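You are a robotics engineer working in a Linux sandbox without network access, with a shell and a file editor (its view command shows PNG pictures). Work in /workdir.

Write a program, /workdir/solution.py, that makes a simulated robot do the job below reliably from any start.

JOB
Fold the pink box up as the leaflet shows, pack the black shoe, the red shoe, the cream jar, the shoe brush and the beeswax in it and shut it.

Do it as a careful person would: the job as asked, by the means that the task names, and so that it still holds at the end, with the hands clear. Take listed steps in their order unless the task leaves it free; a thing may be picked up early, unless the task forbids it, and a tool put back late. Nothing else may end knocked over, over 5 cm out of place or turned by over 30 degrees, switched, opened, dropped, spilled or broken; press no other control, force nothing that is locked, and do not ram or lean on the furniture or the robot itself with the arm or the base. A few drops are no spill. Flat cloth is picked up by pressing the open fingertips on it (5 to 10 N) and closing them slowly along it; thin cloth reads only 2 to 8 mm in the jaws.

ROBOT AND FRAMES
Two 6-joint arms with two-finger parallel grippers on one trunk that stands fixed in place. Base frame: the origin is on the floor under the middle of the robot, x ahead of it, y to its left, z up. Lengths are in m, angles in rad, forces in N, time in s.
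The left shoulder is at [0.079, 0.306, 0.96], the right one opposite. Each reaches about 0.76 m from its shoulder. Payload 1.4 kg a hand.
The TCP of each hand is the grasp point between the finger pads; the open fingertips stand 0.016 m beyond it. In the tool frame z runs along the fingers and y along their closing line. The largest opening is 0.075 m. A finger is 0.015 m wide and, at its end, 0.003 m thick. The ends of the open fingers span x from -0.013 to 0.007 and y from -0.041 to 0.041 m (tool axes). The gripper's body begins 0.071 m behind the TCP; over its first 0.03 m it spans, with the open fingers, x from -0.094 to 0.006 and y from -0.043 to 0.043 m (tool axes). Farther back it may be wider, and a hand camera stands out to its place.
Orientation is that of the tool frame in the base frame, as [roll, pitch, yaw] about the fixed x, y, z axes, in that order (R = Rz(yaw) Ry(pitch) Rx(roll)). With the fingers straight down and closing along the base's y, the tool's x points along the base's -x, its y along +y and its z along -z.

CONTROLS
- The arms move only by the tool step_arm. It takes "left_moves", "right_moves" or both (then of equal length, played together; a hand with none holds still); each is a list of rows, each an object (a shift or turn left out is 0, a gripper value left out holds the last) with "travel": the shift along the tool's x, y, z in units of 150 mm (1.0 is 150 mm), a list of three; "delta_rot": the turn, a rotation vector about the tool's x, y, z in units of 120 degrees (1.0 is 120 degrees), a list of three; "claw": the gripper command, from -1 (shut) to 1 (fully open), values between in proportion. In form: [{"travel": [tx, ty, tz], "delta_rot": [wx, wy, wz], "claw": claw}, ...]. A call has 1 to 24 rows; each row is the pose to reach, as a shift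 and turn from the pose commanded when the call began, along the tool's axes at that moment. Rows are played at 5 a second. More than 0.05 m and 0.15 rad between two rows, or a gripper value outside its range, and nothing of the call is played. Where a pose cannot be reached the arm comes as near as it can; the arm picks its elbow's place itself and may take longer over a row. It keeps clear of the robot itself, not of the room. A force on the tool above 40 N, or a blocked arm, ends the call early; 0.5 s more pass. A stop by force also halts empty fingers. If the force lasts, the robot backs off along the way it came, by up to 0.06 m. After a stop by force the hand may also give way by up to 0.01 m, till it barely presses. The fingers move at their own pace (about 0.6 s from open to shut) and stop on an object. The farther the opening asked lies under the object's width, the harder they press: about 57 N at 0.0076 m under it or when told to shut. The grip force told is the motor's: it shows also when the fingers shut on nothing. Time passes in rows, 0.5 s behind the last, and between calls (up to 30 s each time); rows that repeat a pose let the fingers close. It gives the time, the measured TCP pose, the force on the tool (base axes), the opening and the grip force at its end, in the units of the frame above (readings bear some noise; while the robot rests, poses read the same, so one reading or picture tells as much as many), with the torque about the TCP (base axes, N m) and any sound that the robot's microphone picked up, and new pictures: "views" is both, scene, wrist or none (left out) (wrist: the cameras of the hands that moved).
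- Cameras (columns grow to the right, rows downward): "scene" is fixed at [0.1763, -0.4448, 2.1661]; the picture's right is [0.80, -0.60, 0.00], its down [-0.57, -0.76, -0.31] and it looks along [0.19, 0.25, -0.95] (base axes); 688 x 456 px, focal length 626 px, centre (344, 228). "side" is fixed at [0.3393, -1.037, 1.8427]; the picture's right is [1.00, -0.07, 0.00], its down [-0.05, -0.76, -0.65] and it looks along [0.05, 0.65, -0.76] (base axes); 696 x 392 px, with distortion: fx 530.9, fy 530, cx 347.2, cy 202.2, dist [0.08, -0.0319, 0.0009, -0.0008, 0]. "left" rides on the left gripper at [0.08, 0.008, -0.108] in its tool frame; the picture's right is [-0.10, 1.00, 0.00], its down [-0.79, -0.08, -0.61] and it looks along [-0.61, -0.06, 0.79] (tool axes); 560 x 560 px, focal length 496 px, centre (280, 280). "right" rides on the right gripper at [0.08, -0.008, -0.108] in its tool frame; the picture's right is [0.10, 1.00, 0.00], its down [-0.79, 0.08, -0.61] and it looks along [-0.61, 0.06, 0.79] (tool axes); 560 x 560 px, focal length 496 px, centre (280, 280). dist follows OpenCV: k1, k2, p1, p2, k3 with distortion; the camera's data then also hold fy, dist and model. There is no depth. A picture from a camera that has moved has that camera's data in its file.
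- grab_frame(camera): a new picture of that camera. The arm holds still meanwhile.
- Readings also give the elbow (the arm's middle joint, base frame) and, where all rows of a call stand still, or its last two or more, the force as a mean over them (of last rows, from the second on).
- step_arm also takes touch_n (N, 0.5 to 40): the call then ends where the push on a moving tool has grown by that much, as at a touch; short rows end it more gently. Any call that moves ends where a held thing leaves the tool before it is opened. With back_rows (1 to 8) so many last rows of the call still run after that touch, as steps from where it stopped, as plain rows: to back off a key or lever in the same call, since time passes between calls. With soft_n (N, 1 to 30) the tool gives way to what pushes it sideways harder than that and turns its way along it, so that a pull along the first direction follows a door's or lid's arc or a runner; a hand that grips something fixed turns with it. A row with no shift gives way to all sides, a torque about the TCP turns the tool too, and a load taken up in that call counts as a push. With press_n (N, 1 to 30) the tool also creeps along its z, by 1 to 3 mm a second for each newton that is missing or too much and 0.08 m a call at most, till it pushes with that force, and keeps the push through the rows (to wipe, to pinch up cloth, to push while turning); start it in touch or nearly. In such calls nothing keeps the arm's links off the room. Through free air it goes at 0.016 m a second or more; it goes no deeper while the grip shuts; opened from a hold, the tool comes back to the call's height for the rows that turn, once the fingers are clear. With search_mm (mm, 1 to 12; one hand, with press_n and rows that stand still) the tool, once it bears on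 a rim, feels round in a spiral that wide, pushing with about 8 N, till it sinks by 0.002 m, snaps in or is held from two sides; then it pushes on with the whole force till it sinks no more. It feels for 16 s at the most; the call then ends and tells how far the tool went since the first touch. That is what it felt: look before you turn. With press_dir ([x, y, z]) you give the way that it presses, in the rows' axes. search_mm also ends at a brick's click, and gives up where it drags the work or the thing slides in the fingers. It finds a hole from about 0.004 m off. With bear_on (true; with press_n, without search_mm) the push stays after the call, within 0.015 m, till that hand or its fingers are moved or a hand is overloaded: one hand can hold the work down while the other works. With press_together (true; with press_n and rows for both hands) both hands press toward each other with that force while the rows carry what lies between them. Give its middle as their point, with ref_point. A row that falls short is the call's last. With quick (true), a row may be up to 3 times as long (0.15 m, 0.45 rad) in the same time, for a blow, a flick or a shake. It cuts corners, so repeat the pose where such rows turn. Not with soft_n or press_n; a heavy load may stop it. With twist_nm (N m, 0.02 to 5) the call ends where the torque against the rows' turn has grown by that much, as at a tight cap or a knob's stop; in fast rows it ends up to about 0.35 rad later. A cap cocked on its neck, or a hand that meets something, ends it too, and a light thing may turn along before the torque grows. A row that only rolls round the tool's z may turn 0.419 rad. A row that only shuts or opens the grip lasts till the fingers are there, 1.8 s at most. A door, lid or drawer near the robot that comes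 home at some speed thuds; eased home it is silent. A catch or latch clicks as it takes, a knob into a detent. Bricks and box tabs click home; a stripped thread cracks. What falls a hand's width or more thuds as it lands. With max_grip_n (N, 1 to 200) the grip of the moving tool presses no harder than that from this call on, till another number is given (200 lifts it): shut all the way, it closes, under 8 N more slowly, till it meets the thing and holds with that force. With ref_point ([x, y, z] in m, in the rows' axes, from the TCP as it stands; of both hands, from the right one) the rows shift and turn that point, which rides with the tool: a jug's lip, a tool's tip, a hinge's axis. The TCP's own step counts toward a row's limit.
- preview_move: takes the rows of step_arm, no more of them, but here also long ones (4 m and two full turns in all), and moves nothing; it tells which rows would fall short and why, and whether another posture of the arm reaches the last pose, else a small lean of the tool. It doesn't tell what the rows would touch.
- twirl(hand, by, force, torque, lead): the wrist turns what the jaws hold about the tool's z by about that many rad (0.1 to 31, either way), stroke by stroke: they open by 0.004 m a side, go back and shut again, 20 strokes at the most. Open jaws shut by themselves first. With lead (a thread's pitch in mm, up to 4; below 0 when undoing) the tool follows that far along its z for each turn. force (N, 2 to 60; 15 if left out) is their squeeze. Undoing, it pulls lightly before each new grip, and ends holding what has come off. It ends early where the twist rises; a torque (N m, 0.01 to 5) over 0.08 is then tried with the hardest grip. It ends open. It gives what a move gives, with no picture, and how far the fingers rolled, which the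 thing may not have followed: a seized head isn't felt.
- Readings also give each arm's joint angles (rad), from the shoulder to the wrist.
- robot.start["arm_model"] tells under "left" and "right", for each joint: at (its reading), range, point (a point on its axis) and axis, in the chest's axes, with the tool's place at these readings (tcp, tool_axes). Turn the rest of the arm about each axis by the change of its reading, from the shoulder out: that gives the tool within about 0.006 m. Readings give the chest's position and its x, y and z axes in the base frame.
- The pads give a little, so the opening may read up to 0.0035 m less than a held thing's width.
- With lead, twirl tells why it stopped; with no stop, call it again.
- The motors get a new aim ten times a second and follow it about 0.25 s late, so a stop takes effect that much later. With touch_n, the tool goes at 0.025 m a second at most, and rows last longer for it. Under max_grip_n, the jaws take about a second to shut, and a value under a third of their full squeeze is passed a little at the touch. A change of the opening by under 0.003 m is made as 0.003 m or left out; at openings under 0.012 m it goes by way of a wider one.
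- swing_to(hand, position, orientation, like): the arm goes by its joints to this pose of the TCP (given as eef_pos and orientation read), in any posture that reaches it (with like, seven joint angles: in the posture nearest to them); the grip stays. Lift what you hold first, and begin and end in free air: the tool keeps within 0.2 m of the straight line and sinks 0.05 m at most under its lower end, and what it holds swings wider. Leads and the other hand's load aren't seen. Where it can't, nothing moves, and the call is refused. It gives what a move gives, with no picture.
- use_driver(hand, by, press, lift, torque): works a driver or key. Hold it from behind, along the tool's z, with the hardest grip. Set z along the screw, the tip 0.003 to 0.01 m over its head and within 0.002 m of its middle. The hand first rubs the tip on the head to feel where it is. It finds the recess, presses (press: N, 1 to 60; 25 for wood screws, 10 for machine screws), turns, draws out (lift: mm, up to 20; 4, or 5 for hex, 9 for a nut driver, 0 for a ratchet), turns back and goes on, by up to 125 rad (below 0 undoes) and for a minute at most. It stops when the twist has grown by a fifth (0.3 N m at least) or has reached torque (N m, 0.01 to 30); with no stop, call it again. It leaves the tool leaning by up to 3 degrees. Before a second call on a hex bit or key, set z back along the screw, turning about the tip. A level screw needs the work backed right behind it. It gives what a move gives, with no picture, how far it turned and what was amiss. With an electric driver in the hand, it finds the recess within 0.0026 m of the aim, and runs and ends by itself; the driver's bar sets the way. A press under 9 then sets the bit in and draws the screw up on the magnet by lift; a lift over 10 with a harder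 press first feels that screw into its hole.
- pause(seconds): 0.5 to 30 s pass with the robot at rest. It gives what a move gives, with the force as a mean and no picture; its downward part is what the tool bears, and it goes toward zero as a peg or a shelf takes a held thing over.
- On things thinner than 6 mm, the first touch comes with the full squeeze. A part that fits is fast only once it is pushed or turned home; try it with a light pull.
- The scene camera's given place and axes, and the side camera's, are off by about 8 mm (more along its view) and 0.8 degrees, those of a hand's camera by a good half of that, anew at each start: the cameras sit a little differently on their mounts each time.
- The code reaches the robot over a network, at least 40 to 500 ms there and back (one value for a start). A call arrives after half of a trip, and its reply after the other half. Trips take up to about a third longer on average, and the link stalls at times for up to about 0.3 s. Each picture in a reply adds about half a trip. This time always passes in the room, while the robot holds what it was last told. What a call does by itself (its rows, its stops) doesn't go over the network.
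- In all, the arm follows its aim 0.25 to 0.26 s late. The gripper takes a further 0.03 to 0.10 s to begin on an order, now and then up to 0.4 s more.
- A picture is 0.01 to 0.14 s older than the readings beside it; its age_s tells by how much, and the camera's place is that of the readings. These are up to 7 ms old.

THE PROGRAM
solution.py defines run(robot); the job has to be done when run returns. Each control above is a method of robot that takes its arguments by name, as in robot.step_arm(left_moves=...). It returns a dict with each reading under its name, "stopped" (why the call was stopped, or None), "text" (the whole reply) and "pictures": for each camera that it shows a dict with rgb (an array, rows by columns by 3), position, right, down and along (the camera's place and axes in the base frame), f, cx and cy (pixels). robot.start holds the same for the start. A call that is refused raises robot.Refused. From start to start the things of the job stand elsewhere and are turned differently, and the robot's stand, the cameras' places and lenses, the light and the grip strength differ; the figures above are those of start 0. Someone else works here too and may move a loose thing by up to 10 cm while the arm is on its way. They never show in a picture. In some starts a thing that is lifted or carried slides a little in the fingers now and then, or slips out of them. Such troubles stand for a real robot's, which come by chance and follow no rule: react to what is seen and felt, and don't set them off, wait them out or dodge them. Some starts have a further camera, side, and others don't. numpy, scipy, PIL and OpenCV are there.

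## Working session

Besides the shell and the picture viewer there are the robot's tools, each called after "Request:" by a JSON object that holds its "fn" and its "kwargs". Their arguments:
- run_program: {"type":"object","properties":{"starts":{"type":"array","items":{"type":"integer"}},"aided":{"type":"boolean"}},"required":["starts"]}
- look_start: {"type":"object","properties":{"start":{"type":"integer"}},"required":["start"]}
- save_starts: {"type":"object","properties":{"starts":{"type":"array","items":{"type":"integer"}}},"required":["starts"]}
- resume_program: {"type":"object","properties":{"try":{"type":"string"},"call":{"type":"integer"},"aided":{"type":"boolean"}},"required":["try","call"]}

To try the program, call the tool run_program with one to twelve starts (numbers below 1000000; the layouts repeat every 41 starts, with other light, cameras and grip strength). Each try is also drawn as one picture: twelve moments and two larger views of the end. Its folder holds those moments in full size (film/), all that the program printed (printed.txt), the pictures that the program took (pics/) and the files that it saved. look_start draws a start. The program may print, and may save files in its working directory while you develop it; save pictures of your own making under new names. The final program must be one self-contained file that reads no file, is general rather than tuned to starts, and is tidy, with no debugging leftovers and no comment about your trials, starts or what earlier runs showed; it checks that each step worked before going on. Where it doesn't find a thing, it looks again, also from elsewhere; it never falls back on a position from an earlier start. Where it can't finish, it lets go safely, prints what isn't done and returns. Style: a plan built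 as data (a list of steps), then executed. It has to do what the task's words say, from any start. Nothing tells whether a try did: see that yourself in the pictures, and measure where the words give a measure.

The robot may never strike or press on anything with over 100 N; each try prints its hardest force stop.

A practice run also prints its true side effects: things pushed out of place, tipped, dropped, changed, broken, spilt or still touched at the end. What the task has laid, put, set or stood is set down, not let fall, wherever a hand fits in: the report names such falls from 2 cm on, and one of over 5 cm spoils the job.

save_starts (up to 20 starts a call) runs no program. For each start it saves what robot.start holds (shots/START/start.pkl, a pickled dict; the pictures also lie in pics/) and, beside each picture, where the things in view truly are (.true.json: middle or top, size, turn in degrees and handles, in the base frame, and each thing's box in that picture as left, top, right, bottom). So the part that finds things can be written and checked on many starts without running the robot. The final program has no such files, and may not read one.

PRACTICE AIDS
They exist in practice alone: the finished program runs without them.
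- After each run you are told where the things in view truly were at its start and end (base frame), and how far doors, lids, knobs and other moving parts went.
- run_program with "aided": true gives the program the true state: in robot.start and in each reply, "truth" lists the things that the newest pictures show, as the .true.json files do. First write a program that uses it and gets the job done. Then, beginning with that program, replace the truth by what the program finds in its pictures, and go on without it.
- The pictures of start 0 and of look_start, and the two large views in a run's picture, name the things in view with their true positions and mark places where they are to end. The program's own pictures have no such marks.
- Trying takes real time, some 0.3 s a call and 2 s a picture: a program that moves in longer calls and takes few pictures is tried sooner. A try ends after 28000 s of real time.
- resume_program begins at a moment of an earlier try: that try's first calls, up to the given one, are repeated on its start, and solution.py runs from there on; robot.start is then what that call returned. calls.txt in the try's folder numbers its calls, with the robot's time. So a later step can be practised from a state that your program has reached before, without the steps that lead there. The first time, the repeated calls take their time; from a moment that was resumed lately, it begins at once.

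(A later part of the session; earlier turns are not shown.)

```bash
cd /workdir; cat src/j_shut.py src/k_run.py dev.py summ.py mk.sh
```

```text
# ---------------------------------------------------------------- shutting the lid

class Sweep(Way):
    """The fingers' slanted edges raise the lid and hook over its rim; then their tips press it down."""

    WALL, LID, TORQUE, GAP = 41.1, 128.1, 240.0, 50.0
    RAMP, HOOK = np.array([-24.0, 0, -8]), np.array([-45.0, 0, -31])

    def __init__(self, angles, phase):
        self.frame, self.rest, self.phase = crease_frame(angles, "back wall"), angles["back wall"] + angles["lid"], phase

    def at(self, spot, x, z, lean, force):
        return Pose(self.frame @ shift(x, 0, z) @ ry(lean) @ rz(180) @ DOWN @ shift(*-spot), self.GAP,
                    self.frame[:3, :3] @ (force[0], 0, force[1]), spot)

    def behind(self, angle):
        """The lid and the back wall rise as one."""
        radius, spot = self.WALL + self.LID + 1, self.RAMP + (self.HOOK - self.RAMP) * np.clip((angle - 72) / 24, 0, 1)
        need = self.TORQUE / radius * np.clip((angle - self.rest) / 25, 0, 1)
        return self.at(spot, radius * cos(angle), radius * sin(angle), np.clip(95 - angle, 0, 45), (-need * sin(angle), need * cos(angle)))

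    def hooked(self, slope):
        """Pushing down the lid keeps the box from sliding."""
        need, along = self.TORQUE / self.LID, np.interp(slope, (50, 75), (2, 5))
        force = along * cos(slope) - need * sin(slope), -along * sin(slope) - need * cos(slope)
        return self.at(self.HOOK, -(self.LID + 1) * cos(slope), self.WALL + (self.LID + 1) * sin(slope), np.interp(slope, (38, 56), (-12, 0)), force)

    def on_lid(self, slope, lean=45, back=-0.3, down=4.5):
        reach, off = 57.0, CARD / 2 + FINGER_END * abs(sin(lean - slope))
        return self.at(np.array([0, 0, TIP]), off * sin(slope) - reach * cos(slope), self.WALL + reach * sin(slope) + off * cos(slope), lean, (back, -down))

    def outline(self):
        start = self.behind(self.rest - 10)
        return [[Pose(shift(z=60) @ start.tool, self.GAP), start, self.behind(70), self.behind(98), self.hooked(78)],
                [self.hooked(56), self.hooked(36), self.on_lid(31, -12), self.on_lid(28, 15), self.on_lid(0, 0, 0, 13)],
                [self.on_lid(26), self.on_lid(8, 45, -3.5, 12)]][self.phase]


class Shoehorn(Finger):
    """The back of a finger stands over the front wall and holds the lid's flap in while it goes down."""

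    def tip(self, x, height=0.0, push=0.0):
        return self.at(x + 2.7, 47.5 + height, 20, 60.0, (-push, push / 2), inner=True)

    def outline(self):
        return [self.tip(30, 30), self.tip(25), self.tip(-4, 0, 2), self.tip(-15, 0, 4)]


def shut_ways(angles, _):
    walls, frame = surface(angles, family("back wall") + FRONT), crease_frame(angles, "front wall")
    horns = [Shoehorn(frame, sense, pitch) for sense in (1, -1) for pitch in (-30, -20, -10, 0, 10, 20)]
    helps = (Ways(front_pinches(-100, -70, 70, 100), surface({**angles, "back wall": 90, "lid": 12}, FRONT)), None,
             Ways(horns, surface({**angles, "back wall": 90, "lid": 64}, FRONT + ["lid flap"])))
    return [(Ways([Sweep(angles, phase)], walls), help) for phase, help in enumerate(helps)]


def lower_lid(cell, sweep, pinch):
    """Bring the lid up and over till its flap hangs just above the front wall."""
    arm, (top, start) = sweep.arm, sweep.outline()[:2]
    arm.move(top, top, top.toward(start, 0.5))
    arm.settle(1.5)
    arm.move(start, step=12)
    cell.world.set_angle("back wall", 60, 30)
    arm.move(*[sweep.behind(angle) for angle in np.linspace(sweep.rest - 6, 98, 18)], sweep.hooked(80), step=10)
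    show("hooked", sweep)
    expect(sweep.arm.push()[2] < -2.5, "the fingers did not hook over the lid's rim")
    cell.world.set_angle("back wall", 90, 1)
    cell.world.set_angle("lid", 12, 30)
    let_go(pinch)
    park(cell, pinch.arm.hand)
    arm.move(*[sweep.hooked(slope) for slope in (74, 68, 62, 56, 52, 48, 44, 40, 36)], step=6)
    show(36, sweep)
    arm.move(*[sweep.on_lid(*stage) for stage in ((33, -12), (31, -12), (29, 0), (28, 15), (27, 30), (26, 45))], step=6)
    show(26, sweep)
    cell.world.set_angle("lid", 64, 30)


def tuck_flap(cell, sweep, horn):
    """One hand presses the lid down while the other holds its flap in; the first leans against that push."""
    travel(horn.arm, horn.tip(30, 30))
    horn.arm.move(horn.tip(25))
    horn.arm.settle()
    for slope, back, down, x, push in ((26, -0.5, 5, 8, 0), (27, -1.5, 6, -4, 2), (26, -3, 8, -13, 3.5), (21, -3.5, 10, -13, 3.5),
                                       (16, -3.5, 11, -13, 3.5), (12, -3.5, 11, -10, 3.5), (8, -2, 10, -4, 1)):
        cell.move({sweep.arm: [sweep.on_lid(slope, 45, back, down)], horn.arm: [horn.tip(x, 0, push)]}, step=4, turn=3)
        show(("A", slope), sweep); show("   B", horn)  #D
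    cell.move({sweep.arm: [sweep.on_lid(6, 45, -1, 10)], horn.arm: [horn.tip(10, 5)]}, step=4, turn=3)
    horn.arm.move(horn.tip(30, 30))
    park(cell, horn.arm.hand)
    sweep.arm.move(sweep.on_lid(4, 20, 0, 12), sweep.on_lid(0, 0, 0, 13), sweep.on_lid(0, 0, 0, 13), step=4)
    show("home", sweep)
    sweep.arm.move(sweep.on_lid(0, 0, 0, 0.1), step=5)
    sweep.arm.move(Pose(shift(z=50) @ sweep.arm.goal.tool), step=8)
    cell.world.set_angle("lid", 90, 30)


def shut_lid(cell, _, sweep, pinch, *later):
    world, before, horn = cell.world, cell.world.box(), later[-1]
    take_places(cell, sweep, pinch)
    horn.follow(before, world.box())
    lower_lid(cell, sweep, pinch)
    tuck_flap(cell, sweep, horn)
    world.set_angle("lid flap", 86, 3)


# ---------------------------------------------------------------- the plan

EASY, POOR, PATIENCE = 12.5, 4.0, 8         # scores of ways, and setbacks that one stage may have


class Fold:
    """A step that turns a crease till a panel stands at least at some angle. It may need another step first."""

    def __init__(self, name, ways, act, least, after=None, turning=None):
        self.name, self.ways, self.act, self.least, self.after, self.turning = name, ways, act, least, after, turning or name

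    def done(self, cell):
        return cell.world.angle(self.turning) >= self.least

    def ready(self, cell):
        return self.after is None or self.after.done(cell)

    def planner(self, cell):
        return functools.partial(arrange, cell, self.ways(cell.world.angles(), self.name))

    def perform(self, cell, ways):
        make_room(cell, Space(cell, [], [pose for way in ways for pose in way.outline()]))
        self.act(cell, self.name, *ways)
        survey(cell)
        expect(self.done(cell), f"the {self.name} did not stay folded")


class Pack:
    """A step that puts a thing into the box. One that lies out of easy reach is brought nearer first."""

    def __init__(self, name):
        self.name = name

    def done(self, cell):
        return self.name in cell.packed

    def ready(self, cell):
        return self.name in cell.things

    def planner(self, cell):
        if not self.ready(cell):
            return lambda box, least: (least, [])
        transfers = Transfers(cell, self.name, cell.obstacles(self.name))
        inside = np.r_[surface(cell.world.angles()), cell.contents()]
        handy = transfers.easy or self.name in cell.put_aside
        nearer = functools.cache(lambda: ways_aside(cell, self.name, Space(cell, [])))

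        def plan(box, least):
            score, ways = transfers.best(slot(cell, self.name, box), np.r_[cell.fixtures, apply(box, inside)], least, 12)
            return (score, ways) if score > EASY or handy or not nearer() else (EASY, nearer())

        return plan

    def perform(self, cell, ways):
        transfer(cell, self.name, *ways)
        survey(cell)


class Calibrate:
    """A step that gives an arm its bearings, and with it the camera over the table."""

    def __init__(self, hand):
        self.hand = hand

    def done(self, cell):
        return cell.arms[self.hand].calibrated

    def perform(self, cell):
        survey(cell, surroundings=True)
        calibrate(cell, self.hand)
        survey(cell, surroundings=True)


def setbacks_at(cell, box):
    return sum((apart(box, other) < (35, 20)).all() for other in cell.setbacks)


def choose_station(cell, planners):
    """The pose of the box at which the open steps are easiest, allowing for what it takes to get it there."""
    here, points = cell.world.box(), surface(cell.world.angles(), lowest=0)[::2]
    things = [cKDTree(apply(pose, thing_points(name))) for name, pose in cell.things.items()]
    routes, best = Routes(cell), [-np.inf, None]

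    def cost(box):
        way, overhang = apart(box, here), -cell.inside_table(apply(box, SLABS["base"])).min()
        in_the_way = sum(thing.query(apply(box, points), distance_upper_bound=30)[0].min() < 30 for thing in things)
        moving = 0.15 + way[0] / 1000 + way[1] / 300 + 0.1 * in_the_way
        lid_away = max(box[0, 1], 0)
        return moving * (box is not here) + max(overhang, 0) / 300 + 0.5 * lid_away + 0.15 * setbacks_at(cell, box) ** 2

    def consider(boxes):
        for its_cost, box in sorted(zip(map(cost, boxes), boxes), key=lambda option: option[0]):
            worth, feasible = len(planners) - its_cost, False
            for step, planner in planners.items():
                if worth <= best[0]:
                    break
                score, ways = planner(box, POOR)
                worth -= 1 - min((score - POOR) / 12, 1) ** 2
                feasible |= bool(ways) and step.ready(cell)
            else:
                if feasible and worth > best[0] and (box is here or routes.to(box) is not None):
                    best[:] = worth, box

    def with_room(places):
        boxes = box_at(*places.T)
        return list(boxes[box_room(cell, boxes) > 15])

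    consider([here] + with_room(grid(range(300, 501, 40), range(-120, 121, 60), range(-180, 180, 30))))
    for steps in ((20, 30, 15), (10, 15, 7.5)):
        if best[1] is not None and best[1] is not here:
            consider(with_room(place_of(best[1]) + grid(*[(-each, 0, each) for each in steps])))
    expect(best[1] is not None, "there is no place for the box at which the arms can go on")
    print("== station", place_of(best[1]), "%.2f" % best[0])  #D
    return best[1]


def in_turn(cell, steps):
    steps[0].perform(cell)


def easiest_first(cell, steps):
    """Do one of a stage's open steps, after moving the box if none is easy where it is."""
    def best_here():
        options = [(*planner(cell.world.box(), 0.0), step) for step, planner in planners.items() if step.ready(cell)]
        return max(options, key=lambda option: min(option[0], EASY + 4), default=(0, [], None))

    planners, cell.station = {step: step.planner(cell) for step in steps}, cell.world.box()
    score, ways, step = best_here()
    if score < EASY or setbacks_at(cell, cell.station) > 1:
        cell.station = choose_station(cell, planners)
        bring_box(cell, cell.station)
        planners = {step: step.planner(cell) for step in steps}
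        score, ways, step = best_here()
    expect(ways, "the arms cannot reach what is to be done")
    note(step, score, ways)  #D
    step.perform(cell, ways)


LIFTS = [Fold(f"{end} side", lift_side_ways, lift_side, 25) for end in ENDS]
PLAN = [
    ("calibrate the arms", in_turn, [Calibrate(hand) for hand in HANDS]),
    ("fold up the sides", easiest_first, LIFTS + [Fold(lift.name, bend_side_ways, bend_side, 72, after=lift) for lift in LIFTS]),
    ("fold the four ears in", easiest_first,
     [Fold(f"{end} {which} ear", ear_ways, turn_flap, 70) for which in ("front", "back") for end in ENDS]),
    ("fold the front wall up, over and into its slots", easiest_first, [Fold("front wall", roll_ways, roll_front, 80, turning="inner wall")]),
    ("raise the back wall with the lid", easiest_first, [Fold("back wall", raise_lid_ways, raise_lid, 20)]),
    ("fold the lid's wings in", easiest_first, [Fold(f"{end} wing", wing_ways, turn_flap, 70) for end in ENDS]),
    ("fold the lid's flap in", easiest_first, [Fold("lid flap", flap_ways, turn_flap, 45)]),
    ("pack the things", easiest_first, [Pack(name) for name in THINGS]),
    ("shut the lid", easiest_first, [Fold("lid", shut_ways, shut_lid, 80)]),
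]


def finish(cell, advance, steps):
    """Work at a stage till all its steps are seen to be done, or patience runs out. Tells which."""
    cell.setbacks, troubles = [], (Stuck, cell.robot.Refused)
    for _ in range(len(steps) + PATIENCE):
        if all(step.done(cell) for step in steps):
            break
        try:
            advance(cell, [step for step in steps if not step.done(cell)])
        except troubles as trouble:
            print("Setback:", trouble)
            cell.setbacks.append(cell.station)
            withdraw(cell)
            with contextlib.suppress(*troubles):
                survey(cell)
    return all(step.done(cell) for step in steps)


def run(robot):
    cell = Cell(robot)
    cell = begin(robot)  #D
    for index, (title, advance, steps) in enumerate(PLAN):
        if skip(cell, index, title): continue  #D
        if not finish(cell, advance, steps):
            withdraw(cell)
            print("Not done:", "; ".join(stage[0] for stage in PLAN[index:]))
            return
    print("The box is folded, packed and shut.")


import pickle, base64, sys, time
np.set_printoptions(precision=1, suppress=True, linewidth=200)
SHORT = {'pink box '+k: v for k, v in {'left side':'SL','right side':'SR','left front ear':'FL','right front ear':'FR','left back ear':'BL','right back ear':'BR','front wall':'FW','wall top':'WT','inner wall':'IW','back wall':'BW','lid':'LID','left lid wing':'WL','right lid wing':'WR','lid flap':'FLAP'}.items()}
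class DEV: truth = {}; seen = []; calls = 0; cell = None; resume = None; stage = 0; until = 99; log = None; views = True; t0 = time.process_time()
_print = print
def print(*a, **k):
    """Everything goes to log.txt; only the outline is printed."""
    if DEV.log is None: DEV.log = open('log.txt', 'w')
    _print(*a, file=DEV.log, flush=True)
    if not str(a[0]).startswith(('  ', ' ', '==', 'CHECK')): _print(*a)
def _take(r):
    if r.get('truth'): DEV.seen = [t['name'] for t in r['truth']]
    for t in r.get('truth') or []: DEV.truth[t['name']] = t
_call = Cell.call
def _devcall(s, name, **a):
    DEV.calls += 1; DEV.cell = s
    try: r = _call(s, name, **a)
    except s.robot.Refused as e: print('  REFUSED', DEV.calls, name, str(e)[:200]); raise
    _take(r)
    for l in r['text'].split('\n'):
        if name != 'preview_move' and not l.startswith(('left_', 'right_', 'time', 'chest', 'taken', 'stops so far', 'left joints allow', 'right joints allow')) and l.strip(): print('  !!', DEV.calls, l[:200])
    return r
Cell.call = _devcall
_look = Cell.look
def _devlook(s, camera):
    v = _look(s, camera); w = s.world
    if DEV.views: pickle.dump(dict(camera=camera, focal=v.focal, centre=v.centre, mount=v.mount, joints=getattr(v, 'joints', None), gap=getattr(v, 'gap', None), state=w.state, cov=w.covariance.astype(np.float64), truth=dict(DEV.truth), seen=DEV.seen, call=DEV.calls, things=dict(s.things), packed=dict(s.packed), png=cv2.imencode('.png', v.raw)[1]), open('view_%04d.pkl' % DEV.calls, 'wb'))
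    return v
Cell.look = _devlook
_vinit = View.__init__
def _devview(s, camera, picture, arm=None): _vinit(s, camera, picture, arm); s.raw = picture['rgb']
View.__init__ = _devview
_see_box = World.see_box
def _devsee(s, view, *a):
    r = _see_box(s, view, *a); print('    see', DEV.calls, view.camera, '%.2f' % r); return r
World.see_box = _devsee
def now(name):
    k = 'pink box '+name.replace(' wing', ' lid wing'); return DEV.truth[k]['now'] if k in DEV.seen else np.nan
def hinges(): return ' '.join('%s%.0f' % (v, DEV.truth[k]['now']) for k, v in SHORT.items() if k in DEV.seen and abs(DEV.truth[k]['now']) > 1.5)
def believed(w): return ' '.join('%s%.0f' % (v, w.angle(k[9:].replace('lid wing', 'wing'))) for k, v in SHORT.items() if abs(w.angle(k[9:].replace('lid wing', 'wing'))) > 1.5)
def truebox():
    b = DEV.truth.get('pink box'); return '%.0f %.0f z%.0f yaw%.0f t%s' % (*np.array(b['centre'])*1000, b['yaw'], b['tilt']) if b else ''
def thing_errors(cell):
    poses = {**cell.things, **{n: cell.world.box() @ p for n, p in cell.packed.items()}}
    return ' '.join('%s%s' % (n[:3], np.round(p[:2, 3] - np.array(DEV.truth[n]['centre'][:2]) * 1000).astype(int)) for n, p in poses.items() if n in DEV.seen)
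def checkpoint(cell, name):
    d = dict(world=cell.world.__dict__, arms={h: {k: (v.__dict__ if k == 'goal' else v) for k, v in a.__dict__.items() if k != 'cell'} for h, a in cell.arms.items()}, calls=DEV.calls, stage=DEV.stage, truth=DEV.truth, extra={k: v for k, v in cell.__dict__.items() if k not in ('robot', 'readings', 'world', 'arms')})
    pickle.dump(d, open('ck_%s.pkl' % name, 'wb')); print('CHECKPOINT', name, 'call', DEV.calls, 't%.0f' % cell.readings['time'], 'cpu%.0f' % (time.process_time() - DEV.t0))
def begin(robot):
    _take(robot.start); cell = Cell(robot); DEV.cell = cell
    if DEV.resume:
        d = pickle.loads(base64.b64decode(DEV.resume)); cell.world.__dict__.update(d['world']); DEV.calls = d['calls']; DEV.stage = d.get('stage', 0); DEV.truth = {**d['truth'], **DEV.truth}; cell.__dict__.update(d['extra'])
        for h, a in d['arms'].items():
            g = Pose(None); g.__dict__.update(a['goal']); cell.arms[h].__dict__.update(a, goal=g)
    return cell
def skip(cell, index, title):
    if index < DEV.stage or index > DEV.until: return True
    DEV.stage = index; print('== STAGE', index, title)
_easiest = easiest_first
def _deveasiest(cell, steps):
    checkpoint(cell, '%04d' % DEV.calls); return _easiest(cell, steps)
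PLAN = [(t, _deveasiest if a is _easiest else a, s) for t, a, s in PLAN]
def note(step, score, ways):
    def par(way): return type(way).__name__ + ' ' + way.arm.hand[0] + str({k: round(float(v)) for k, v in way.__dict__.items() if k in ('sense', 'pitch', 'along', 'ahead', 'skew')}).replace("'", '').replace(': ', '')
    print('== DO', step.name, 'score %.0f' % score, 'at', DEV.cell.world.state[:3], *map(par, ways))
def show(tag, f):
    if hasattr(f, 'place'): print(' ', DEV.calls, tag, 'tip', f.place(), 'P', f.arm.push() @ f.frame[:3,:3], 'g%.0f' % f.arm.gap(), hinges())
    else: print(' ', DEV.calls, tag, 'miss', (f.arm.tool()-f.arm.goal.tool)[:3,3], 'P', f.arm.push(), 'g%.0f' % f.arm.gap(), hinges())
# python3 summ.py RUN : one line per start, and the lines before each setback
import sys,glob,re
n=int(sys.argv[2]) if len(sys.argv)>2 else 2
for f in sorted(glob.glob(f'/workdir/runs/{int(sys.argv[1]):03d}_*/log.txt')):
    L=[l.rstrip() for l in open(f)]
    print('#####',f.split('/')[-2],'legs',sum('== leg' in l for l in L),'aside',sum('== aside' in l for l in L),L[-1][:60])
    do=''
    for i,l in enumerate(L):
        if l.startswith('== DO'): do=l
        if l.startswith('Setback'):
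            print(do[6:150])
            for k in [k for k in L[max(i-12,0):i] if not k.startswith(('    see','CHECK','== DO'))][-n:] if n else []: print('   ',re.sub(r'\b(S[LR]|[FB][LR])(8[3-9]|9[012]) ?','',k)[:140])
            print(' ->',i,l[9:120])
#!/bin/bash
# ./mk.sh X.py [checkpoint.pkl]
cd /workdir; cat src/*.py dev.py $(echo $1 | tr , " ") > solution.py
if [ -n "$2" ]; then echo "DEV.resume = '$(base64 -w0 $2)'" >> solution.py; python3 -c "import pickle;print('call',pickle.load(open('$2','rb'))['calls'])"; fi
python3 -m py_compile solution.py
```

```bash
cd /workdir; python3 summ.py 96 1 | cut -c1-150 | head -230
```

```text
##### 096_start0 legs 16 aside 4 Not done: pack the things; shut the lid
right front ear score 21 at [418.4  59.4 120.2] Grip l{pitch105, sense1, ahead0} Hold r{}
      320 clamped miss [ 1.4 -2.9  2.6] P [ 0.6  0.3 -1.5] g0 SL81 FR-5 
 -> 177 the right front ear is not between the jaws
right front ear score 21 at [415.4  56.5 120. ] Grip l{pitch105, sense1, ahead0} Hold r{}
      344 clamped miss [ 0.7 -0.5 -0.7] P [-0.2  0.2  0.5] g0 SL81 SR77 FR-8 
 -> 188 the right front ear is not between the jaws
right front ear score 22 at [439.9  90.3 120. ] Grip l{pitch90, sense1, ahead0} Hold r{}
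      379 clamped miss [ 1.9 -0.6 15.8] P [ 0.5 -1.1 -6.4] g0 SR93 FR3 BW-2
 -> 206 the right front ear is not between the jaws
right back ear score 20 at [440.4  88.5 119.8] Grip l{pitch-90, sense-1, ahead25} Hold r{}
    == leg [439.3  90.6 120.4] [420.  45.   0.] 26 of 26 left
 -> 237 there is no place to put the black shoe aside
cream jar score 20 at [501.6  59.8  29.2] Pick r{skew0} Place r{skew0}
      663 gripped miss [-1.6 -1.8 -2.3] P [ 0.3 -0.   0.8] g0 FW89 WT80 FLAP66
 -> 372 the cream jar is not between the jaws
black shoe score 13 at [439.9  29.6  29.7] Pick l{skew0} Place l{skew0}
      survey [439.9  29.6  29.8] FW90 WT82 IW98 BW30 WL85 WR90 FLAP72 | 437 25 z741 yaw29 t0 FLAP65 missing [] sho[6 4] cre[2 3] bee[1 3] red[-2
 -> 430 there is no place for the box at which the arms can go on
black shoe score 13 at [439.9  29.6  29.7] Pick l{skew0} Place l{skew0}
      survey [439.7  29.4  29.7] FW90 WT82 IW98 BW30 WL85 WR90 FLAP72 | 437 25 z741 yaw29 t0 FLAP65 missing [] sho[6 4] cre[2 2] bee[1 3] red[-2
 -> 434 there is no place for the box at which the arms can go on
black shoe score 13 at [439.9  29.6  29.7] Pick l{skew0} Place l{skew0}
      survey [439.7  29.5  29.7] FW90 WT82 IW98 BW30 WL85 WR90 FLAP72 | 437 25 z741 yaw29 t0 FLAP65 missing [] sho[6 4] cre[2 2] bee[1 3] red[-2
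 -> 438 there is no place for the box at which the arms can go on
black shoe score 13 at [439.9  29.6  29.7] Pick l{skew0} Place l{skew0}
      survey [439.6  29.3  29.7] FW90 WT82 IW98 BW30 WL86 WR90 FLAP72 | 437 25 z741 yaw29 t0 FLAP65 missing [] sho[6 4] cre[1 2] bee[1 3] red[-2
 -> 442 there is no place for the box at which the arms can go on
black shoe score 13 at [439.9  29.6  29.7] Pick l{skew0} Place l{skew0}
      survey [439.6  29.5  29.7] FW90 WT82 IW98 BW30 WL86 WR90 FLAP72 | 437 25 z741 yaw29 t0 FLAP65 missing [] sho[6 4] cre[2 2] bee[1 3] red[-2
 -> 446 there is no place for the box at which the arms can go on
black shoe score 13 at [439.9  29.6  29.7] Pick l{skew0} Place l{skew0}
      survey [439.5  29.4  29.7] FW90 WT82 IW98 BW30 WL86 WR90 FLAP72 | 437 25 z741 yaw29 t0 FLAP65 missing [] sho[6 4] cre[1 2] bee[1 3] red[-2
 -> 450 there is no place for the box at which the arms can go on
black shoe score 13 at [439.9  29.6  29.7] Pick l{skew0} Place l{skew0}
      survey [439.4  29.3  29.7] FW90 WT82 IW98 BW30 WL86 WR90 FLAP72 | 437 25 z741 yaw29 t0 FLAP65 missing [] sho[6 4] cre[1 2] bee[1 3] red[-2
 -> 454 there is no place for the box at which the arms can go on
black shoe score 13 at [439.9  29.6  29.7] Pick l{skew0} Place l{skew0}
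      survey [439.3  29.3  29.6] FW90 WT82 IW98 BW30 WL86 WR90 FLAP72 | 437 25 z741 yaw29 t0 FLAP65 missing [] sho[6 4] cre[1 2] bee[1 3] red[-2
 -> 458 there is no place for the box at which the arms can go on
##### 096_start11 legs 13 aside 4 Not done: fold the four ears in; fold the front wall up, ove

      !! 88 stopped in row 8 (left hand): the force on the tool passed its limit at 40 N (the readings are from after the stop); the commanded p
 -> 53 a move was cut short (stopped in row 8 (left hand): the force on the tool passed its limit at 40 N (the reading
right side score 13 at [417.6 119.1  64.5] SideStroke l{sense-1, along0, pitch0} Hold r{}
      !! 188 left hand out of reach, approached as far as the arm can: row 2 (row 2: the arm would meet the other arm; short by 0.004 m and 0.0 
 -> 95 a move was cut short (out of reach)
right front ear score 22 at [ 427.9 -134.7  118.9] Grip l{pitch120, sense1, ahead0} Hold r{}
      check right False [0. 0.]
 -> 174 the box is not where it was
right front ear score 22 at [ 427.1 -134.2  118.9] Grip l{pitch120, sense1, ahead0} Hold r{}
      check right False [0. 0.]
 -> 182 the box is not where it was
left back ear score 18 at [ 449.9 -105.5  142.7] Grip r{pitch90, sense-1, ahead0} Hold l{}
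      397 clamped miss [10.6 -5.7 12.5] P [-0.8  1.1 -4.1] g0 SL70 BL-11
 -> 213 the left back ear is not between the jaws
left back ear score 18 at [ 449.2 -106.   143. ] Grip r{pitch90, sense-1, ahead0} Hold l{}
      check right False [0. 0.]
 -> 224 the box is not where it was
left front ear score 22 at [452.2  73.   29.9] Grip r{pitch-90, sense-1, ahead0} Hold l{}
      449 clamped miss [2.2 2.2 2.5] P [ 0.2  0.1 -1.2] g0 FL-10 BR-14
 -> 243 the left front ear is not between the jaws
left front ear score 22 at [450.8  71.8  29.2] Grip r{pitch-90, sense-1, ahead0} Hold l{}
      472 clamped miss [-9.  -4.1 13.7] P [ 1.5  2.5 -8.1] g0 SL75 FL-8 BR-14 BW-2
 -> 254 the left front ear is not between the jaws
right back ear score 22 at [439.5 120.   30.1] Grip l{pitch-90, sense1, ahead0} Hold r{}
      537 clamped miss [13.   5.1 11. ] P [-1.5 -0.8 -2.7] g0 SR68 BR-11
 -> 297 the right back ear is not between the jaws
right back ear score 22 at [439.2 117.9  29.9] Grip l{pitch-90, sense1, ahead0} Hold r{}
      564 clamped miss [12.6  3.1 12.5] P [-1.   0.2 -3.5] g0 SR72 BR-10
 -> 309 the right back ear is not between the jaws
right back ear score 22 at [440.7 119.3   7.9] Grip l{pitch-60, sense1, ahead0} Hold r{}
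      check left False [0. 0.]
 -> 337 the box is not where it was
##### 096_start18 legs 14 aside 4 Not done: fold the four ears in; fold the front wall up, ove

      46 gripped miss [-1.7 -0.1  0.1] P [-0.  -0.  -0.1] g54
 -> 37 the beeswax is not between the jaws

      61 gripped miss [-1.9 -2.1 -1.1] P [-0.5  0.4  0.9] g54
 -> 47 the beeswax is not between the jaws
left front ear score 18 at [379.7  12.5 164.9] Grip l{pitch-60, sense1, ahead25} Hold r{}
      265 clamped miss [ 1.7  0.8 -4.2] P [-0.6 -0.3  1.6] g0 SL76 FL-13
 -> 166 the left front ear is not between the jaws
left front ear score 18 at [379.1  12.4 164.7] Grip l{pitch-60, sense1, ahead25} Hold r{}
      check left False [0. 0.]
 -> 177 the box is not where it was
left back ear score 22 at [360.2 -28.9 180.3] Grip r{pitch60, sense-1, ahead0} Hold l{}
      339 clamped miss [14.6 -6.2  6.7] P [-1.   1.6 -1.9] g0 SL74 BL-13
 -> 208 the left back ear is not between the jaws
left back ear score 22 at [353.  -26.3 179.5] Grip r{pitch60, sense-1, ahead0} Hold l{}
      362 clamped miss [13.2 -4.1  8.9] P [-0.6  1.6 -2.9] g0 SL74 BL-13
 -> 220 the left back ear is not between the jaws
left back ear score 22 at [380.6 -58.7 180. ] Grip r{pitch60, sense-1, ahead0} Hold l{}
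      423 clamped miss [15.1 -3.5  8.2] P [-1.3  1.5 -1.7] g0 SL71 BL-12
 -> 248 the left back ear is not between the jaws
left back ear score 22 at [ 400.3  -29.  -180.3] Grip r{pitch75, sense-1, ahead0} Hold l{}
      457 clamped miss [13.7 -0.7 10.5] P [-1.4  0.7 -2.1] g0 SL72 BL-13
 -> 267 the left back ear is not between the jaws
left back ear score 22 at [ 400.4  -28.8 -179.7] Grip r{pitch75, sense-1, ahead0} Hold l{}
      479 clamped miss [-0.7  1.5  0.8] P [-0.  -0.1 -0.2] g0 SL71 BL-15
 -> 279 the left back ear is not between the jaws
left back ear score 21 at [ 420.6  -58.2 -180.2] Grip r{pitch75, sense-1, ahead0} Hold l{}
      518 clamped miss [-1.2  1.2 -2.7] P [ 0.  -0.4  0.8] g0 SL71 BL-15
 -> 298 the left back ear is not between the jaws
left back ear score 22 at [ 402.4  -86.5 -179.8] Grip r{pitch60, sense-1, ahead0} Hold l{}
      check right False [0. 0.]
 -> 316 the box is not where it was
left back ear score 20 at [ 439.4  -89.7 -180. ] Grip r{pitch60, sense-1, ahead0} Hold l{}
      check right False [0. 0.]
 -> 334 the box is not where it was
##### 096_start22 legs 7 aside 1 Not done: pack the things; shut the lid
black shoe score 14 at [413.8   1.  158.1] Pick l{skew0} Place l{skew0}
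      512 astride miss [ 1.  -3.4  4.1] P [ 0.4 -0.1 -1.5] g75 FW89 WT77 IW102
 -> 300 the fingers came down on the black shoe
shoe brush score 17 at [431.  -13.8 135.1] Pick r{skew0} Place r{skew0}
      look shoe brush 0.68 [  4.    9.  -20.9]
 -> 326 the right arm cannot reach its place
shoe brush score 17 at [431.  -13.8 135.1] Pick r{skew0} Place r{skew0}
      survey [431.  -13.7 135.1] FW90 WT82 IW98 BW29 LID2 WL87 WR82 FLAP70 | 436 -15 z741 yaw135 t0 WL81 FLAP67 missing [] sho[-3  3] cre[-4  3]
 -> 330 there is no place for the box at which the arms can go on
shoe brush score 17 at [431.  -13.8 135.1] Pick r{skew0} Place r{skew0}
      survey [430.9 -13.8 135.1] FW90 WT82 IW98 BW29 LID2 WL87 WR82 FLAP70 | 436 -15 z741 yaw135 t0 WL81 FLAP67 missing [] sho[-3  3] cre[-4  3]
 -> 334 there is no place for the box at which the arms can go on
shoe brush score 17 at [431.  -13.8 135.1] Pick r{skew0} Place r{skew0}
      survey [431.  -13.9 135.1] FW90 WT82 IW98 BW29 LID2 WL87 WR82 FLAP71 | 436 -15 z741 yaw135 t0 WL81 FLAP67 missing [] sho[-3  3] cre[-4  3]
 -> 338 there is no place for the box at which the arms can go on
shoe brush score 17 at [431.  -13.8 135.1] Pick r{skew0} Place r{skew0}
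      survey [430.9 -13.9 135.1] FW90 WT82 IW98 BW29 LID2 WL87 WR82 FLAP71 | 436 -15 z741 yaw135 t0 WL81 FLAP67 missing [] sho[-3  3] cre[-4  3]
 -> 342 there is no place for the box at which the arms can go on
shoe brush score 17 at [431.  -13.8 135.1] Pick r{skew0} Place r{skew0}
      survey [430.9 -14.  135.1] FW90 WT82 IW98 BW29 LID2 WL87 WR82 FLAP71 | 436 -15 z741 yaw135 t0 WL81 FLAP67 missing [] sho[-3  3] cre[-5  3]
 -> 346 there is no place for the box at which the arms can go on
shoe brush score 17 at [431.  -13.8 135.1] Pick r{skew0} Place r{skew0}
      survey [430.8 -14.  135.1] FW90 WT82 IW98 BW29 LID2 WL86 WR82 FLAP72 | 436 -15 z741 yaw135 t0 WL81 FLAP67 missing [] sho[-3  3] cre[-5  3]
 -> 350 there is no place for the box at which the arms can go on
shoe brush score 17 at [431.  -13.8 135.1] Pick r{skew0} Place r{skew0}
      survey [430.9 -14.2 135.1] FW90 WT82 IW98 BW29 LID3 WL86 WR82 FLAP72 | 436 -15 z741 yaw135 t0 WL81 FLAP67 missing [] sho[-3  3] cre[-5  3]
 -> 354 there is no place for the box at which the arms can go on
##### 096_start5 legs 18 aside 4 Not done: shut the lid

      check left True [1.3 0.1]
 -> 46 the left arm cannot reach its place
right side score 18 at [ 425.8 -129.6   60.6] SideStroke l{sense-1, along0, pitch-20} Hold r{}
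      !! 148 stopped in row 5 (right hand): the held thing left the tool; the commanded pose is now the measured one
 -> 85 a move was cut short (stopped in row 5 (right hand): the held thing left the tool; the commanded pose is now th
right side score 14 at [373.7  99.4  61.6] Clamp l{sense-1, along0, pitch0}
      !! 274 left hand out of reach, approached as far as the arm can: row 1 (row 1: the arm can't take that pose from this posture; short by 0.
 -> 146 a move was cut short (out of reach)
front wall score 15 at [351.   23.2 180.3] Roll l{sense-1, along0, pitch20} Hold r{}
      check right False [0. 0.]
 -> 212 the box is not where it was
front wall score 15 at [351.3  23.1 180.3] Roll l{sense-1, along0, pitch20} Hold r{}
      check right False [0. 0.]
 -> 220 the box is not where it was
lid score 13 at [416.4 -87.3 150.7] Sweep r{} Pinch l{} Sweep r{} Sweep r{} Shoehorn l{sense-1, along0, pitch-10}
      survey [414.5 -90.5 150.8] BR93 FW90 WT82 IW98 BW90 LID11 WL88 WR84 FLAP86 | 427 -64 z741 yaw151 t0  missing [] red[-14 -27] bee[-13 -25] 
 -> 415 the lid did not stay folded
lid score 15 at [414.3 -91.2 150.8] Sweep r{} Pinch l{} Sweep r{} Sweep r{} Shoehorn l{sense-1, along0, pitch-10}
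      731 hold miss [ 2.3 -2.4  2.4] P [-0.1  0.1 -0.5] g0 FW90 WT75 IW103 LID49 WR78 FLAP54
 -> 424 the hand did not get hold of the box
lid score 15 at [414.3 -91.2 150.8] Sweep r{} Pinch l{} Sweep r{} Sweep r{} Shoehorn l{sense-1, along0, pitch-10}
    == leg [414.3 -91.6 150.8] [370.  -90.  142.5] 4 of 4 right
 -> 430 the right arm cannot reach its place
lid score 15 at [414.3 -91.2 150.8] Sweep r{} Pinch l{} Sweep r{} Sweep r{} Shoehorn l{sense-1, along0, pitch-10}
    == leg [414.2 -91.7 150.8] [370.  -90.  142.5] 4 of 4 right
 -> 436 the right arm cannot reach its place
lid score 15 at [414.3 -91.2 150.8] Sweep r{} Pinch l{} Sweep r{} Sweep r{} Shoehorn l{sense-1, along0, pitch-10}
    == leg [414.3 -91.7 150.8] [390. -90. 120.] 8 of 8 right
 -> 442 the right arm cannot reach its place
lid score 15 at [414.3 -91.2 150.8] Sweep r{} Pinch l{} Sweep r{} Sweep r{} Shoehorn l{sense-1, along0, pitch-10}
    == leg [414.3 -91.7 150.8] [ 330.  -45. -165.] 10 of 10 right
 -> 448 the right arm cannot reach its place
lid score 15 at [414.3 -91.2 150.8] Sweep r{} Pinch l{} Sweep r{} Sweep r{} Shoehorn l{sense-1, along0, pitch-10}
    == leg [414.3 -91.7 150.8] [ 330.    15.  -172.5] 9 of 9 right
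 -> 454 the right arm cannot reach its place
lid score 15 at [414.3 -91.2 150.8] Sweep r{} Pinch l{} Sweep r{} Sweep r{} Shoehorn l{sense-1, along0, pitch-10}
      check right False [0. 0.]
 -> 463 the box is not where it was
lid score 15 at [414.3 -91.2 150.8] Sweep r{} Pinch l{} Sweep r{} Sweep r{} Shoehorn l{sense-1, along0, pitch-10}
      check right False [0. 0.]
 -> 472 the box is not where it was
##### 096_start7 legs 13 aside 5 Not done: pack the things; shut the lid
left front ear score 19 at [370.1 -31.4 179.9] Grip l{pitch-75, sense1, ahead0} Hold r{}
      207 clamped miss [13.5  2.1 10.5] P [-1.6 -1.1 -2.3] g0 SL70 FL-12 BR-14
 -> 129 the left front ear is not between the jaws
left front ear score 18 at [370.3 -31.4 180. ] Grip l{pitch-75, sense1, ahead0} Hold r{}
      233 clamped miss [-1.2 -1.2 -0.8] P [-0.2  0.4  0.5] g0 SL72 FL-13 BR-14
 -> 141 the left front ear is not between the jaws
left front ear score 19 at [370.  -31.3 180. ] Grip l{pitch-75, sense1, ahead0} Hold r{}
      257 clamped miss [-1.2 -0.4 -2.2] P [-0.3  0.5  0.9] g0 SL72 FL-15 BR-14
 -> 154 the left front ear is not between the jaws
left front ear score 19 at [370.  -31.3 180. ] Grip l{pitch-75, sense1, ahead0} Hold r{}
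      279 gripped miss [ 0.4 -1.4 -2.9] P [-0.9 -0.8  1.1] g0 SL72 FL-15 BR-14
 -> 164 the black shoe is not between the jaws
left front ear score 22 at [ 350.9   86.5 -172.6] Grip l{pitch-60, sense1, ahead0} Hold r{}
      333 clamped miss [16.   7.7  9.4] P [-1.1 -2.1 -3.1] g0 SL73 FL-16 BR-14
 -> 192 the left front ear is not between the jaws
right back ear score 22 at [ 345.8   81.7 -144. ] Grip r{pitch-90, sense-1, ahead0} Hold l{}
      403 clamped miss [-15.7 -11.7   9.7] P [ 1.4  2.8 -8.4] g0 SR63 FL76 BR-11
 -> 236 the right back ear is not between the jaws
right back ear score 22 at [ 348.8   85.5 -143.6] Grip r{pitch-90, sense-1, ahead0} Hold l{}
      425 clamped miss [-0.7  1.  -1.1] P [ 0.1 -0.3  0.9] g0 SR76 FL76 BR-13
 -> 248 the right back ear is not between the jaws
right back ear score 19 at [ 370.2   58.6 -180. ] Grip r{pitch-90, sense-1, ahead50} Hold l{}
      460 clamped miss [-0.8 -1.5 -0.6] P [-0.   0.3  0.2] g0 SR77 FL76 BR-11
 -> 267 the right back ear is not between the jaws
red shoe score 6 at [378.5  21.8 165.3] Pick l{skew15} Place l{skew0}
      825 down miss [ 0.8 -2.  23.6] P [ -1.1  -4.6 -11. ] g38 FW90 WT76 IW103 BW32
 -> 465 the red shoe did not come down to its place
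red shoe score 6 at [378.5  21.8 165.3] Pick l{skew15} Place l{skew0}
      survey [378.   21.9 165.2] FW90 WT82 IW98 BW31 LID4 WL90 WR81 FLAP70 | 375 18 z741 yaw165 t0 FLAP68 missing [] red[3 1] cre[2 6] bla[6 3] 
 -> 469 there is no place for the box at which the arms can go on
red shoe score 6 at [378.5  21.8 165.3] Pick l{skew15} Place l{skew0}
      survey [377.7  21.6 165.3] FW90 WT82 IW98 BW31 LID4 WL90 WR81 FLAP71 | 375 18 z741 yaw165 t0 FLAP68 missing [] red[3 2] cre[2 6] bla[5 3] 
 -> 473 there is no place for the box at which the arms can go on
red shoe score 6 at [378.5  21.8 165.3] Pick l{skew15} Place l{skew0}
      survey [377.4  21.4 165.3] FW90 WT82 IW98 BW31 LID4 WL90 WR81 FLAP71 | 375 18 z741 yaw165 t0 FLAP68 missing [] red[3 2] cre[2 5] bla[5 3] 
 -> 477 there is no place for the box at which the arms can go on
red shoe score 6 at [378.5  21.8 165.3] Pick l{skew15} Place l{skew0}
      survey [377.2  21.2 165.3] FW90 WT82 IW98 BW31 LID4 WL90 WR81 FLAP71 | 375 18 z741 yaw165 t0 FLAP68 missing [] red[3 2] cre[2 5] bla[5 3] 
 -> 481 there is no place for the box at which the arms can go on
red shoe score 6 at [378.5  21.8 165.3] Pick l{skew15} Place l{skew0}
      survey [377.2  21.1 165.3] FW90 WT82 IW98 BW31 LID4 WL90 WR81 FLAP71 | 375 18 z741 yaw165 t0 FLAP68 missing [] red[3 2] cre[2 5] bla[5 3] 
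 -> 485 there is no place for the box at which the arms can go on
red shoe score 6 at [378.5  21.8 165.3] Pick l{skew15} Place l{skew0}
      survey [377.2  21.  165.3] FW90 WT82 IW98 BW31 LID4 WL90 WR82 FLAP72 | 375 18 z741 yaw165 t0 FLAP68 missing [] red[3 2] cre[2 5] bla[5 2] 
 -> 489 there is no place for the box at which the arms can go on
red shoe score 6 at [378.5  21.8 165.3] Pick l{skew15} Place l{skew0}
      survey [377.1  20.9 165.3] FW90 WT82 IW98 BW31 LID4 WL90 WR82 FLAP72 | 375 18 z741 yaw165 t0 FLAP68 missing [] red[3 2] cre[1 5] bla[5 2] 
```

```bash
cd /workdir; sed -n 385,416p runs/096_start5/log.txt | cut -c1-220; echo; grep -n -A28 "DO lid\|hooked" runs/094_start18/log.txt | cut -c1-200 | head -50; ls runs/096_start5/film | head -20; ls runs/096_start5/*.pkl | tail -22
```

```text
    see 665 left 1.03
  check left True [2.5 0.1]
  667 hold miss [ 0.8 -0.6  1.6] P [-0.1  0.1 -0.2] g9 SL89 SR88 FL90 FR90 BL89 FW90 WT76 IW104 BW29
    see 676 scene 0.92
  survey [416.4 -87.3 150.7] SL91 SR89 FL86 FR88 BL92 BR93 FW90 WT82 IW98 BW27 WL88 WR85 FLAP69 | 413 -82 z741 yaw150 t0 WL81 WR78 FLAP67 missing [] red[ 1 -6] bee[ 4 -3] cre[ 2 -2] sho[ 3 -4] bla[ 4 -2]
== DO lid score 13 at [416.4 -87.3 150.7] Sweep r{} Pinch l{} Sweep r{} Sweep r{} Shoehorn l{sense-1, along0, pitch-10}
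    see 682 left 0.94
  check left True [2.1 0.3]
  684 hold miss [ 0.6 -0.2  0. ] P [-0.3  0.2  0.3] g9 SR88 FR90 BR88 FW90 WT76 IW105 WL81 FLAP67
    see 685 right 0.71
  check right True [0.7 0.1]
  691 hooked miss [ 2.1  1.4 -1.5] P [ 0.2  1.  -4.5] g50 SR88 FR90 FW90 WT76 IW105 BW91 LID12 WR78 FLAP67
  695 36 miss [-4.4 -7.5  4.4] P [ 0.1  1.4 -3.7] g50 BL90 FW90 WT75 IW104 BW91 LID52 WL85 WR85 FLAP67
  696 26 miss [-6.  -5.6 -5.7] P [ 1.   2.1 -4.6] g50 BL90 BR90 FW90 WT75 IW104 BW91 LID65 WL86 FLAP67
  704 ('A', 26) miss [-6.2 -5.  -6.6] P [ 0.2  1.2 -3.9] g50 FL90 BL90 BR90 FW90 WT75 IW104 BW91 LID66 FLAP67
  704    B tip [38.9 36.7] P [0.3 0.1 0.4] g60 FL90 BL90 BR90 FW90 WT75 IW104 BW91 LID66 FLAP67
  705 ('A', 27) miss [-6.2 -4.1 -7.4] P [ 0.3  1.4 -3.9] g50 FL90 FR90 BL90 FW90 WT75 IW104 BW91 LID65 FLAP70
  705    B tip [-0.3 48.3] P [-1.9  0.1  0.6] g60 FL90 FR90 BL90 FW90 WT75 IW104 BW91 LID65 FLAP70
  706 ('A', 26) miss [-6.7 -4.5 -6.2] P [ 1.7  3.5 -7.3] g50 FL90 FR90 BL90 FW90 WT75 IW104 BW91 LID64 FLAP87
  706    B tip [-8.5 45.4] P [-3.2  0.4  2.1] g60 FL90 FR90 BL90 FW90 WT75 IW104 BW91 LID64 FLAP87
  707 ('A', 21) miss [-7.4 -6.2 -2.8] P [  3.5   6.4 -13.1] g50 FL90 FR90 BL90 FW90 WT75 IW104 BW91 LID64 FLAP87
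  707    B tip [-8.4 45.6] P [-3.2  0.4  2.1] g60 FL90 FR90 BL90 FW90 WT75 IW104 BW91 LID64 FLAP87
  708 ('A', 16) miss [-7.8 -7.1  1. ] P [  5.1   8.8 -17.7] g50 FL90 FR90 BL92 FW90 WT75 IW104 BW91 LID64 FLAP87
  708    B tip [-7.4 45.2] P [-3.5  0.5  2.2] g60 FL90 FR90 BL92 FW90 WT75 IW104 BW91 LID64 FLAP87
  709 ('A', 12) miss [-3.5 -3.3  4.3] P [  4.9   8.1 -17.2] g50 FL90 FR90 BL93 FW90 WT75 IW104 BW91 LID64 FLAP88
  709    B tip [-0.6 44. ] P [-3.8  0.7  2.2] g60 FL90 FR90 BL93 FW90 WT75 IW104 BW91 LID64 FLAP88
  710 ('A', 8) miss [-1.1 -1.5  7.6] P [  4.3   6.6 -17.1] g50 FL90 FR90 BL94 FW90 WT75 IW104 BW91 LID65 FLAP88
  710    B tip [ 4.7 42.6] P [-1.4  0.4  1.3] g60 FL90 FR90 BL94 FW90 WT75 IW104 BW91 LID65 FLAP88
  715 home miss [3.3 5.8 2.6] P [ -0.3  -0.2 -14. ] g50 BL91 BR93 FW90 WT75 IW103 BW91 LID84 WL87 FLAP43
    see 720 scene 0.85
  survey [414.5 -90.5 150.8] SL91 SR89 FL86 FR89 BL92 BR93 FW90 WT82 IW98 BW90 LID11 WL88 WR84 FLAP86 | 427 -64 z741 yaw151 t0  missing [] red[-14 -27] bee[-13 -25] cre[-13 -25] sho[-13 -26] bla[-12 -23]
Setback: the lid did not stay folded

00_0s.png
01_72s.png
02_226s.png
03_424s.png
04_558s.png
05_685s.png
06_952s.png
07_1071s.png
08_1193s.png
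09_1217s.png
10_1226s.png
11_1246s.png
runs/096_start5/view_0660.pkl
runs/096_start5/view_0663.pkl
runs/096_start5/view_0665.pkl
runs/096_start5/view_0676.pkl
runs/096_start5/view_0682.pkl
runs/096_start5/view_0685.pkl
runs/096_start5/view_0720.pkl
runs/096_start5/view_0721.pkl
runs/096_start5/view_0725.pkl
runs/096_start5/view_0726.pkl
runs/096_start5/view_0740.pkl
runs/096_start5/view_0741.pkl
runs/096_start5/view_0742.pkl
runs/096_start5/view_0743.pkl
runs/096_start5/view_0744.pkl
runs/096_start5/view_0745.pkl
runs/096_start5/view_0748.pkl
runs/096_start5/view_0749.pkl
runs/096_start5/view_0755.pkl
runs/096_start5/view_0758.pkl
runs/096_start5/view_0759.pkl
runs/096_start5/view_0765.pklgrep: runs/094_start18/log.txt: No such file or directory
```

```bash
cd /workdir; sed -n 40,54p runs/096_start11/log.txt | cut -c1-260; echo ...; sed -n 86,96p runs/096_start11/log.txt | cut -c1-260; echo; sed -n 38,47p runs/096_start5/log.txt | cut -c1-260; echo ...; sed -n 78,86p runs/096_start5/log.txt | cut -c1-260; echo ...;  sed -n 138,147p runs/096_start5/log.txt | cut -c1-260; sed -n 86,90p runs/096_start11/calls.txt | cut -c1-200
```

```text
  look red shoe 0.67 [  0.   2. 180.]
== aside black shoe 14 right [ 397.  216. -109.] [ 389. -429.    0.]
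  look black shoe 0.74 [-2. -5.  2.]
  67 astride miss [-1.1  1.5  2. ] P [ 0.3  0.8 -0.7] g75 
  68 gripped miss [-0.4  1.8  0.7] P [-0.3 -0.4  0.3] g38 
  look black shoe 0.47 [ -32.     0.  -177.8]
  74 down miss [ 2.8 -1.5  5.4] P [ 3.  -0.3 -4.6] g38 
  look black shoe 0.53 [ 36.  -4. 178.]
    see 80 scene 0.97
  survey [533.4 -92.1 -23.6]  | 522 -94 z741 yaw-23 t0  missing [] cre[10  0] sho[10 -1] bee[10  0] red[11  0] bla[ 8 -2]
== leg [533.4 -92.1 -23.6] [455.4  32.4  34. ] 13 of 20 [(array([-105.,   88.]), 15), (array([-100., -140.]), 0)]
    see 85 left 0.96
  check left True [2.3 0. ]
  !! 88 stopped in row 8 (left hand): the force on the tool passed its limit at 40 N (the readings are from after the stop); the commanded pose is now the measured one
Setback: a move was cut short (stopped in row 8 (left hand): the force on the tool passed its limit at 40 N (the readings are from after the stop); the commanded pose is now the measured one)
...
  survey [417.6 119.1  64.5] SL50 | 408 117 z741 yaw64 t0  missing [] cre[12  1] sho[12  0] bee[11  1] red[11  0] bla[10 -1]
CHECKPOINT 0169 call 169 t305 cpu23
== DO right side score 13 at [417.6 119.1  64.5] SideStroke l{sense-1, along0, pitch0} Hold r{}
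    see 172 right 1.00
  check right True [0.7 0.1]
  178 hold miss [-2.9  0.8 -1.8] P [  0.9   0.9 -22.7] g75 SL47
    see 179 left 1.00
  check left True [2.2 0.1]
  187 anch tip [40.7 -1.8] P [-10.6   0.5  -1.6] g75 SL47
  !! 188 left hand out of reach, approached as far as the arm can: row 2 (row 2: the arm would meet the other arm; short by 0.004 m and 0.0 rad)
Setback: a move was cut short (out of reach)

  45 gripped miss [-1.3 -0.4 -1.3] P [ 0.1 -0.   0.7] g26 
  look shoe brush 0.86 [ 0.  -5.   0.1]
  50 down miss [-2.3 -0.6  0.8] P [ 0.3  0.3 -1.1] g26 
  look shoe brush 0.89 [-3.  2.  0.]
    see 56 scene 0.95
  survey [ 400.5 -196.6   -4.2]  | 401 -195 z741 yaw-4 t0  missing [] bla[ 1 -5] red[-1 -5] cre[-1 -4] bee[-2 -5] sho[-1 -3]
== leg [ 400.5 -196.6   -4.2] [ 386.6 -124.1   80.2] 18 of 26 [(array([-105.,   88.]), 15), (array([-105.,  -91.]), 0)]
    see 61 left 0.95
  check left True [1.3 0.1]
Setback: the left arm cannot reach its place
...
  look red shoe 0.55 [  2.    0.  175.8]
  132 down miss [ 0.2 -0.6  0.4] P [-0.   0.1 -0.1] g39 SR43
  look red shoe 0.78 [  -1.    0. -178.]
== aside black shoe 13 right [ 306.  237. -118.] [ 402. -404.   90.]
  look black shoe 0.70 [ 0. -3.  0.]
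  146 astride miss [-1.9 -2.  -0.2] P [-0.1  0.2 -0.5] g75 SR43
  147 gripped miss [-2.1 -1.2 -0.8] P [-0.3 -0.2  0. ] g38 SR43
  !! 148 stopped in row 5 (right hand): the held thing left the tool; the commanded pose is now the measured one
Setback: a move was cut short (stopped in row 5 (right hand): the held thing left the tool; the commanded pose is now the measured one)
...
CHECKPOINT 0264 call 264 t392 cpu27
== DO right side score 14 at [373.7  99.4  61.6] Clamp l{sense-1, along0, pitch0}
    see 266 left 1.07
  check left True [1.5 0.3]
  268 astride tip [15.6 14.7] P [ 0.1  0.2 -0. ] g40 SR42
  !! 269 stopped in row 4 (left hand): the held thing left the tool; the commanded pose is now the measured one
  270 clamped tip [-5.8 27.6] P [ 1.9  0.2 -3.8] g3 SR68
  272 over tip [-19.1  17. ] P [ 3.1 -0.6 -5. ] g3 SR146 FR-23 BR-24
  !! 274 left hand out of reach, approached as far as the arm can: row 1 (row 1: the arm can't take that pose from this posture; short by 0.0 m and 0.052 rad)
Setback: a move was cut short (out of reach)
86 147.8 s step_arm
87 151.7 s step_arm
88 154.1 s step_arm
89 155.6 s step_arm
90 158.1 s step_arm
```

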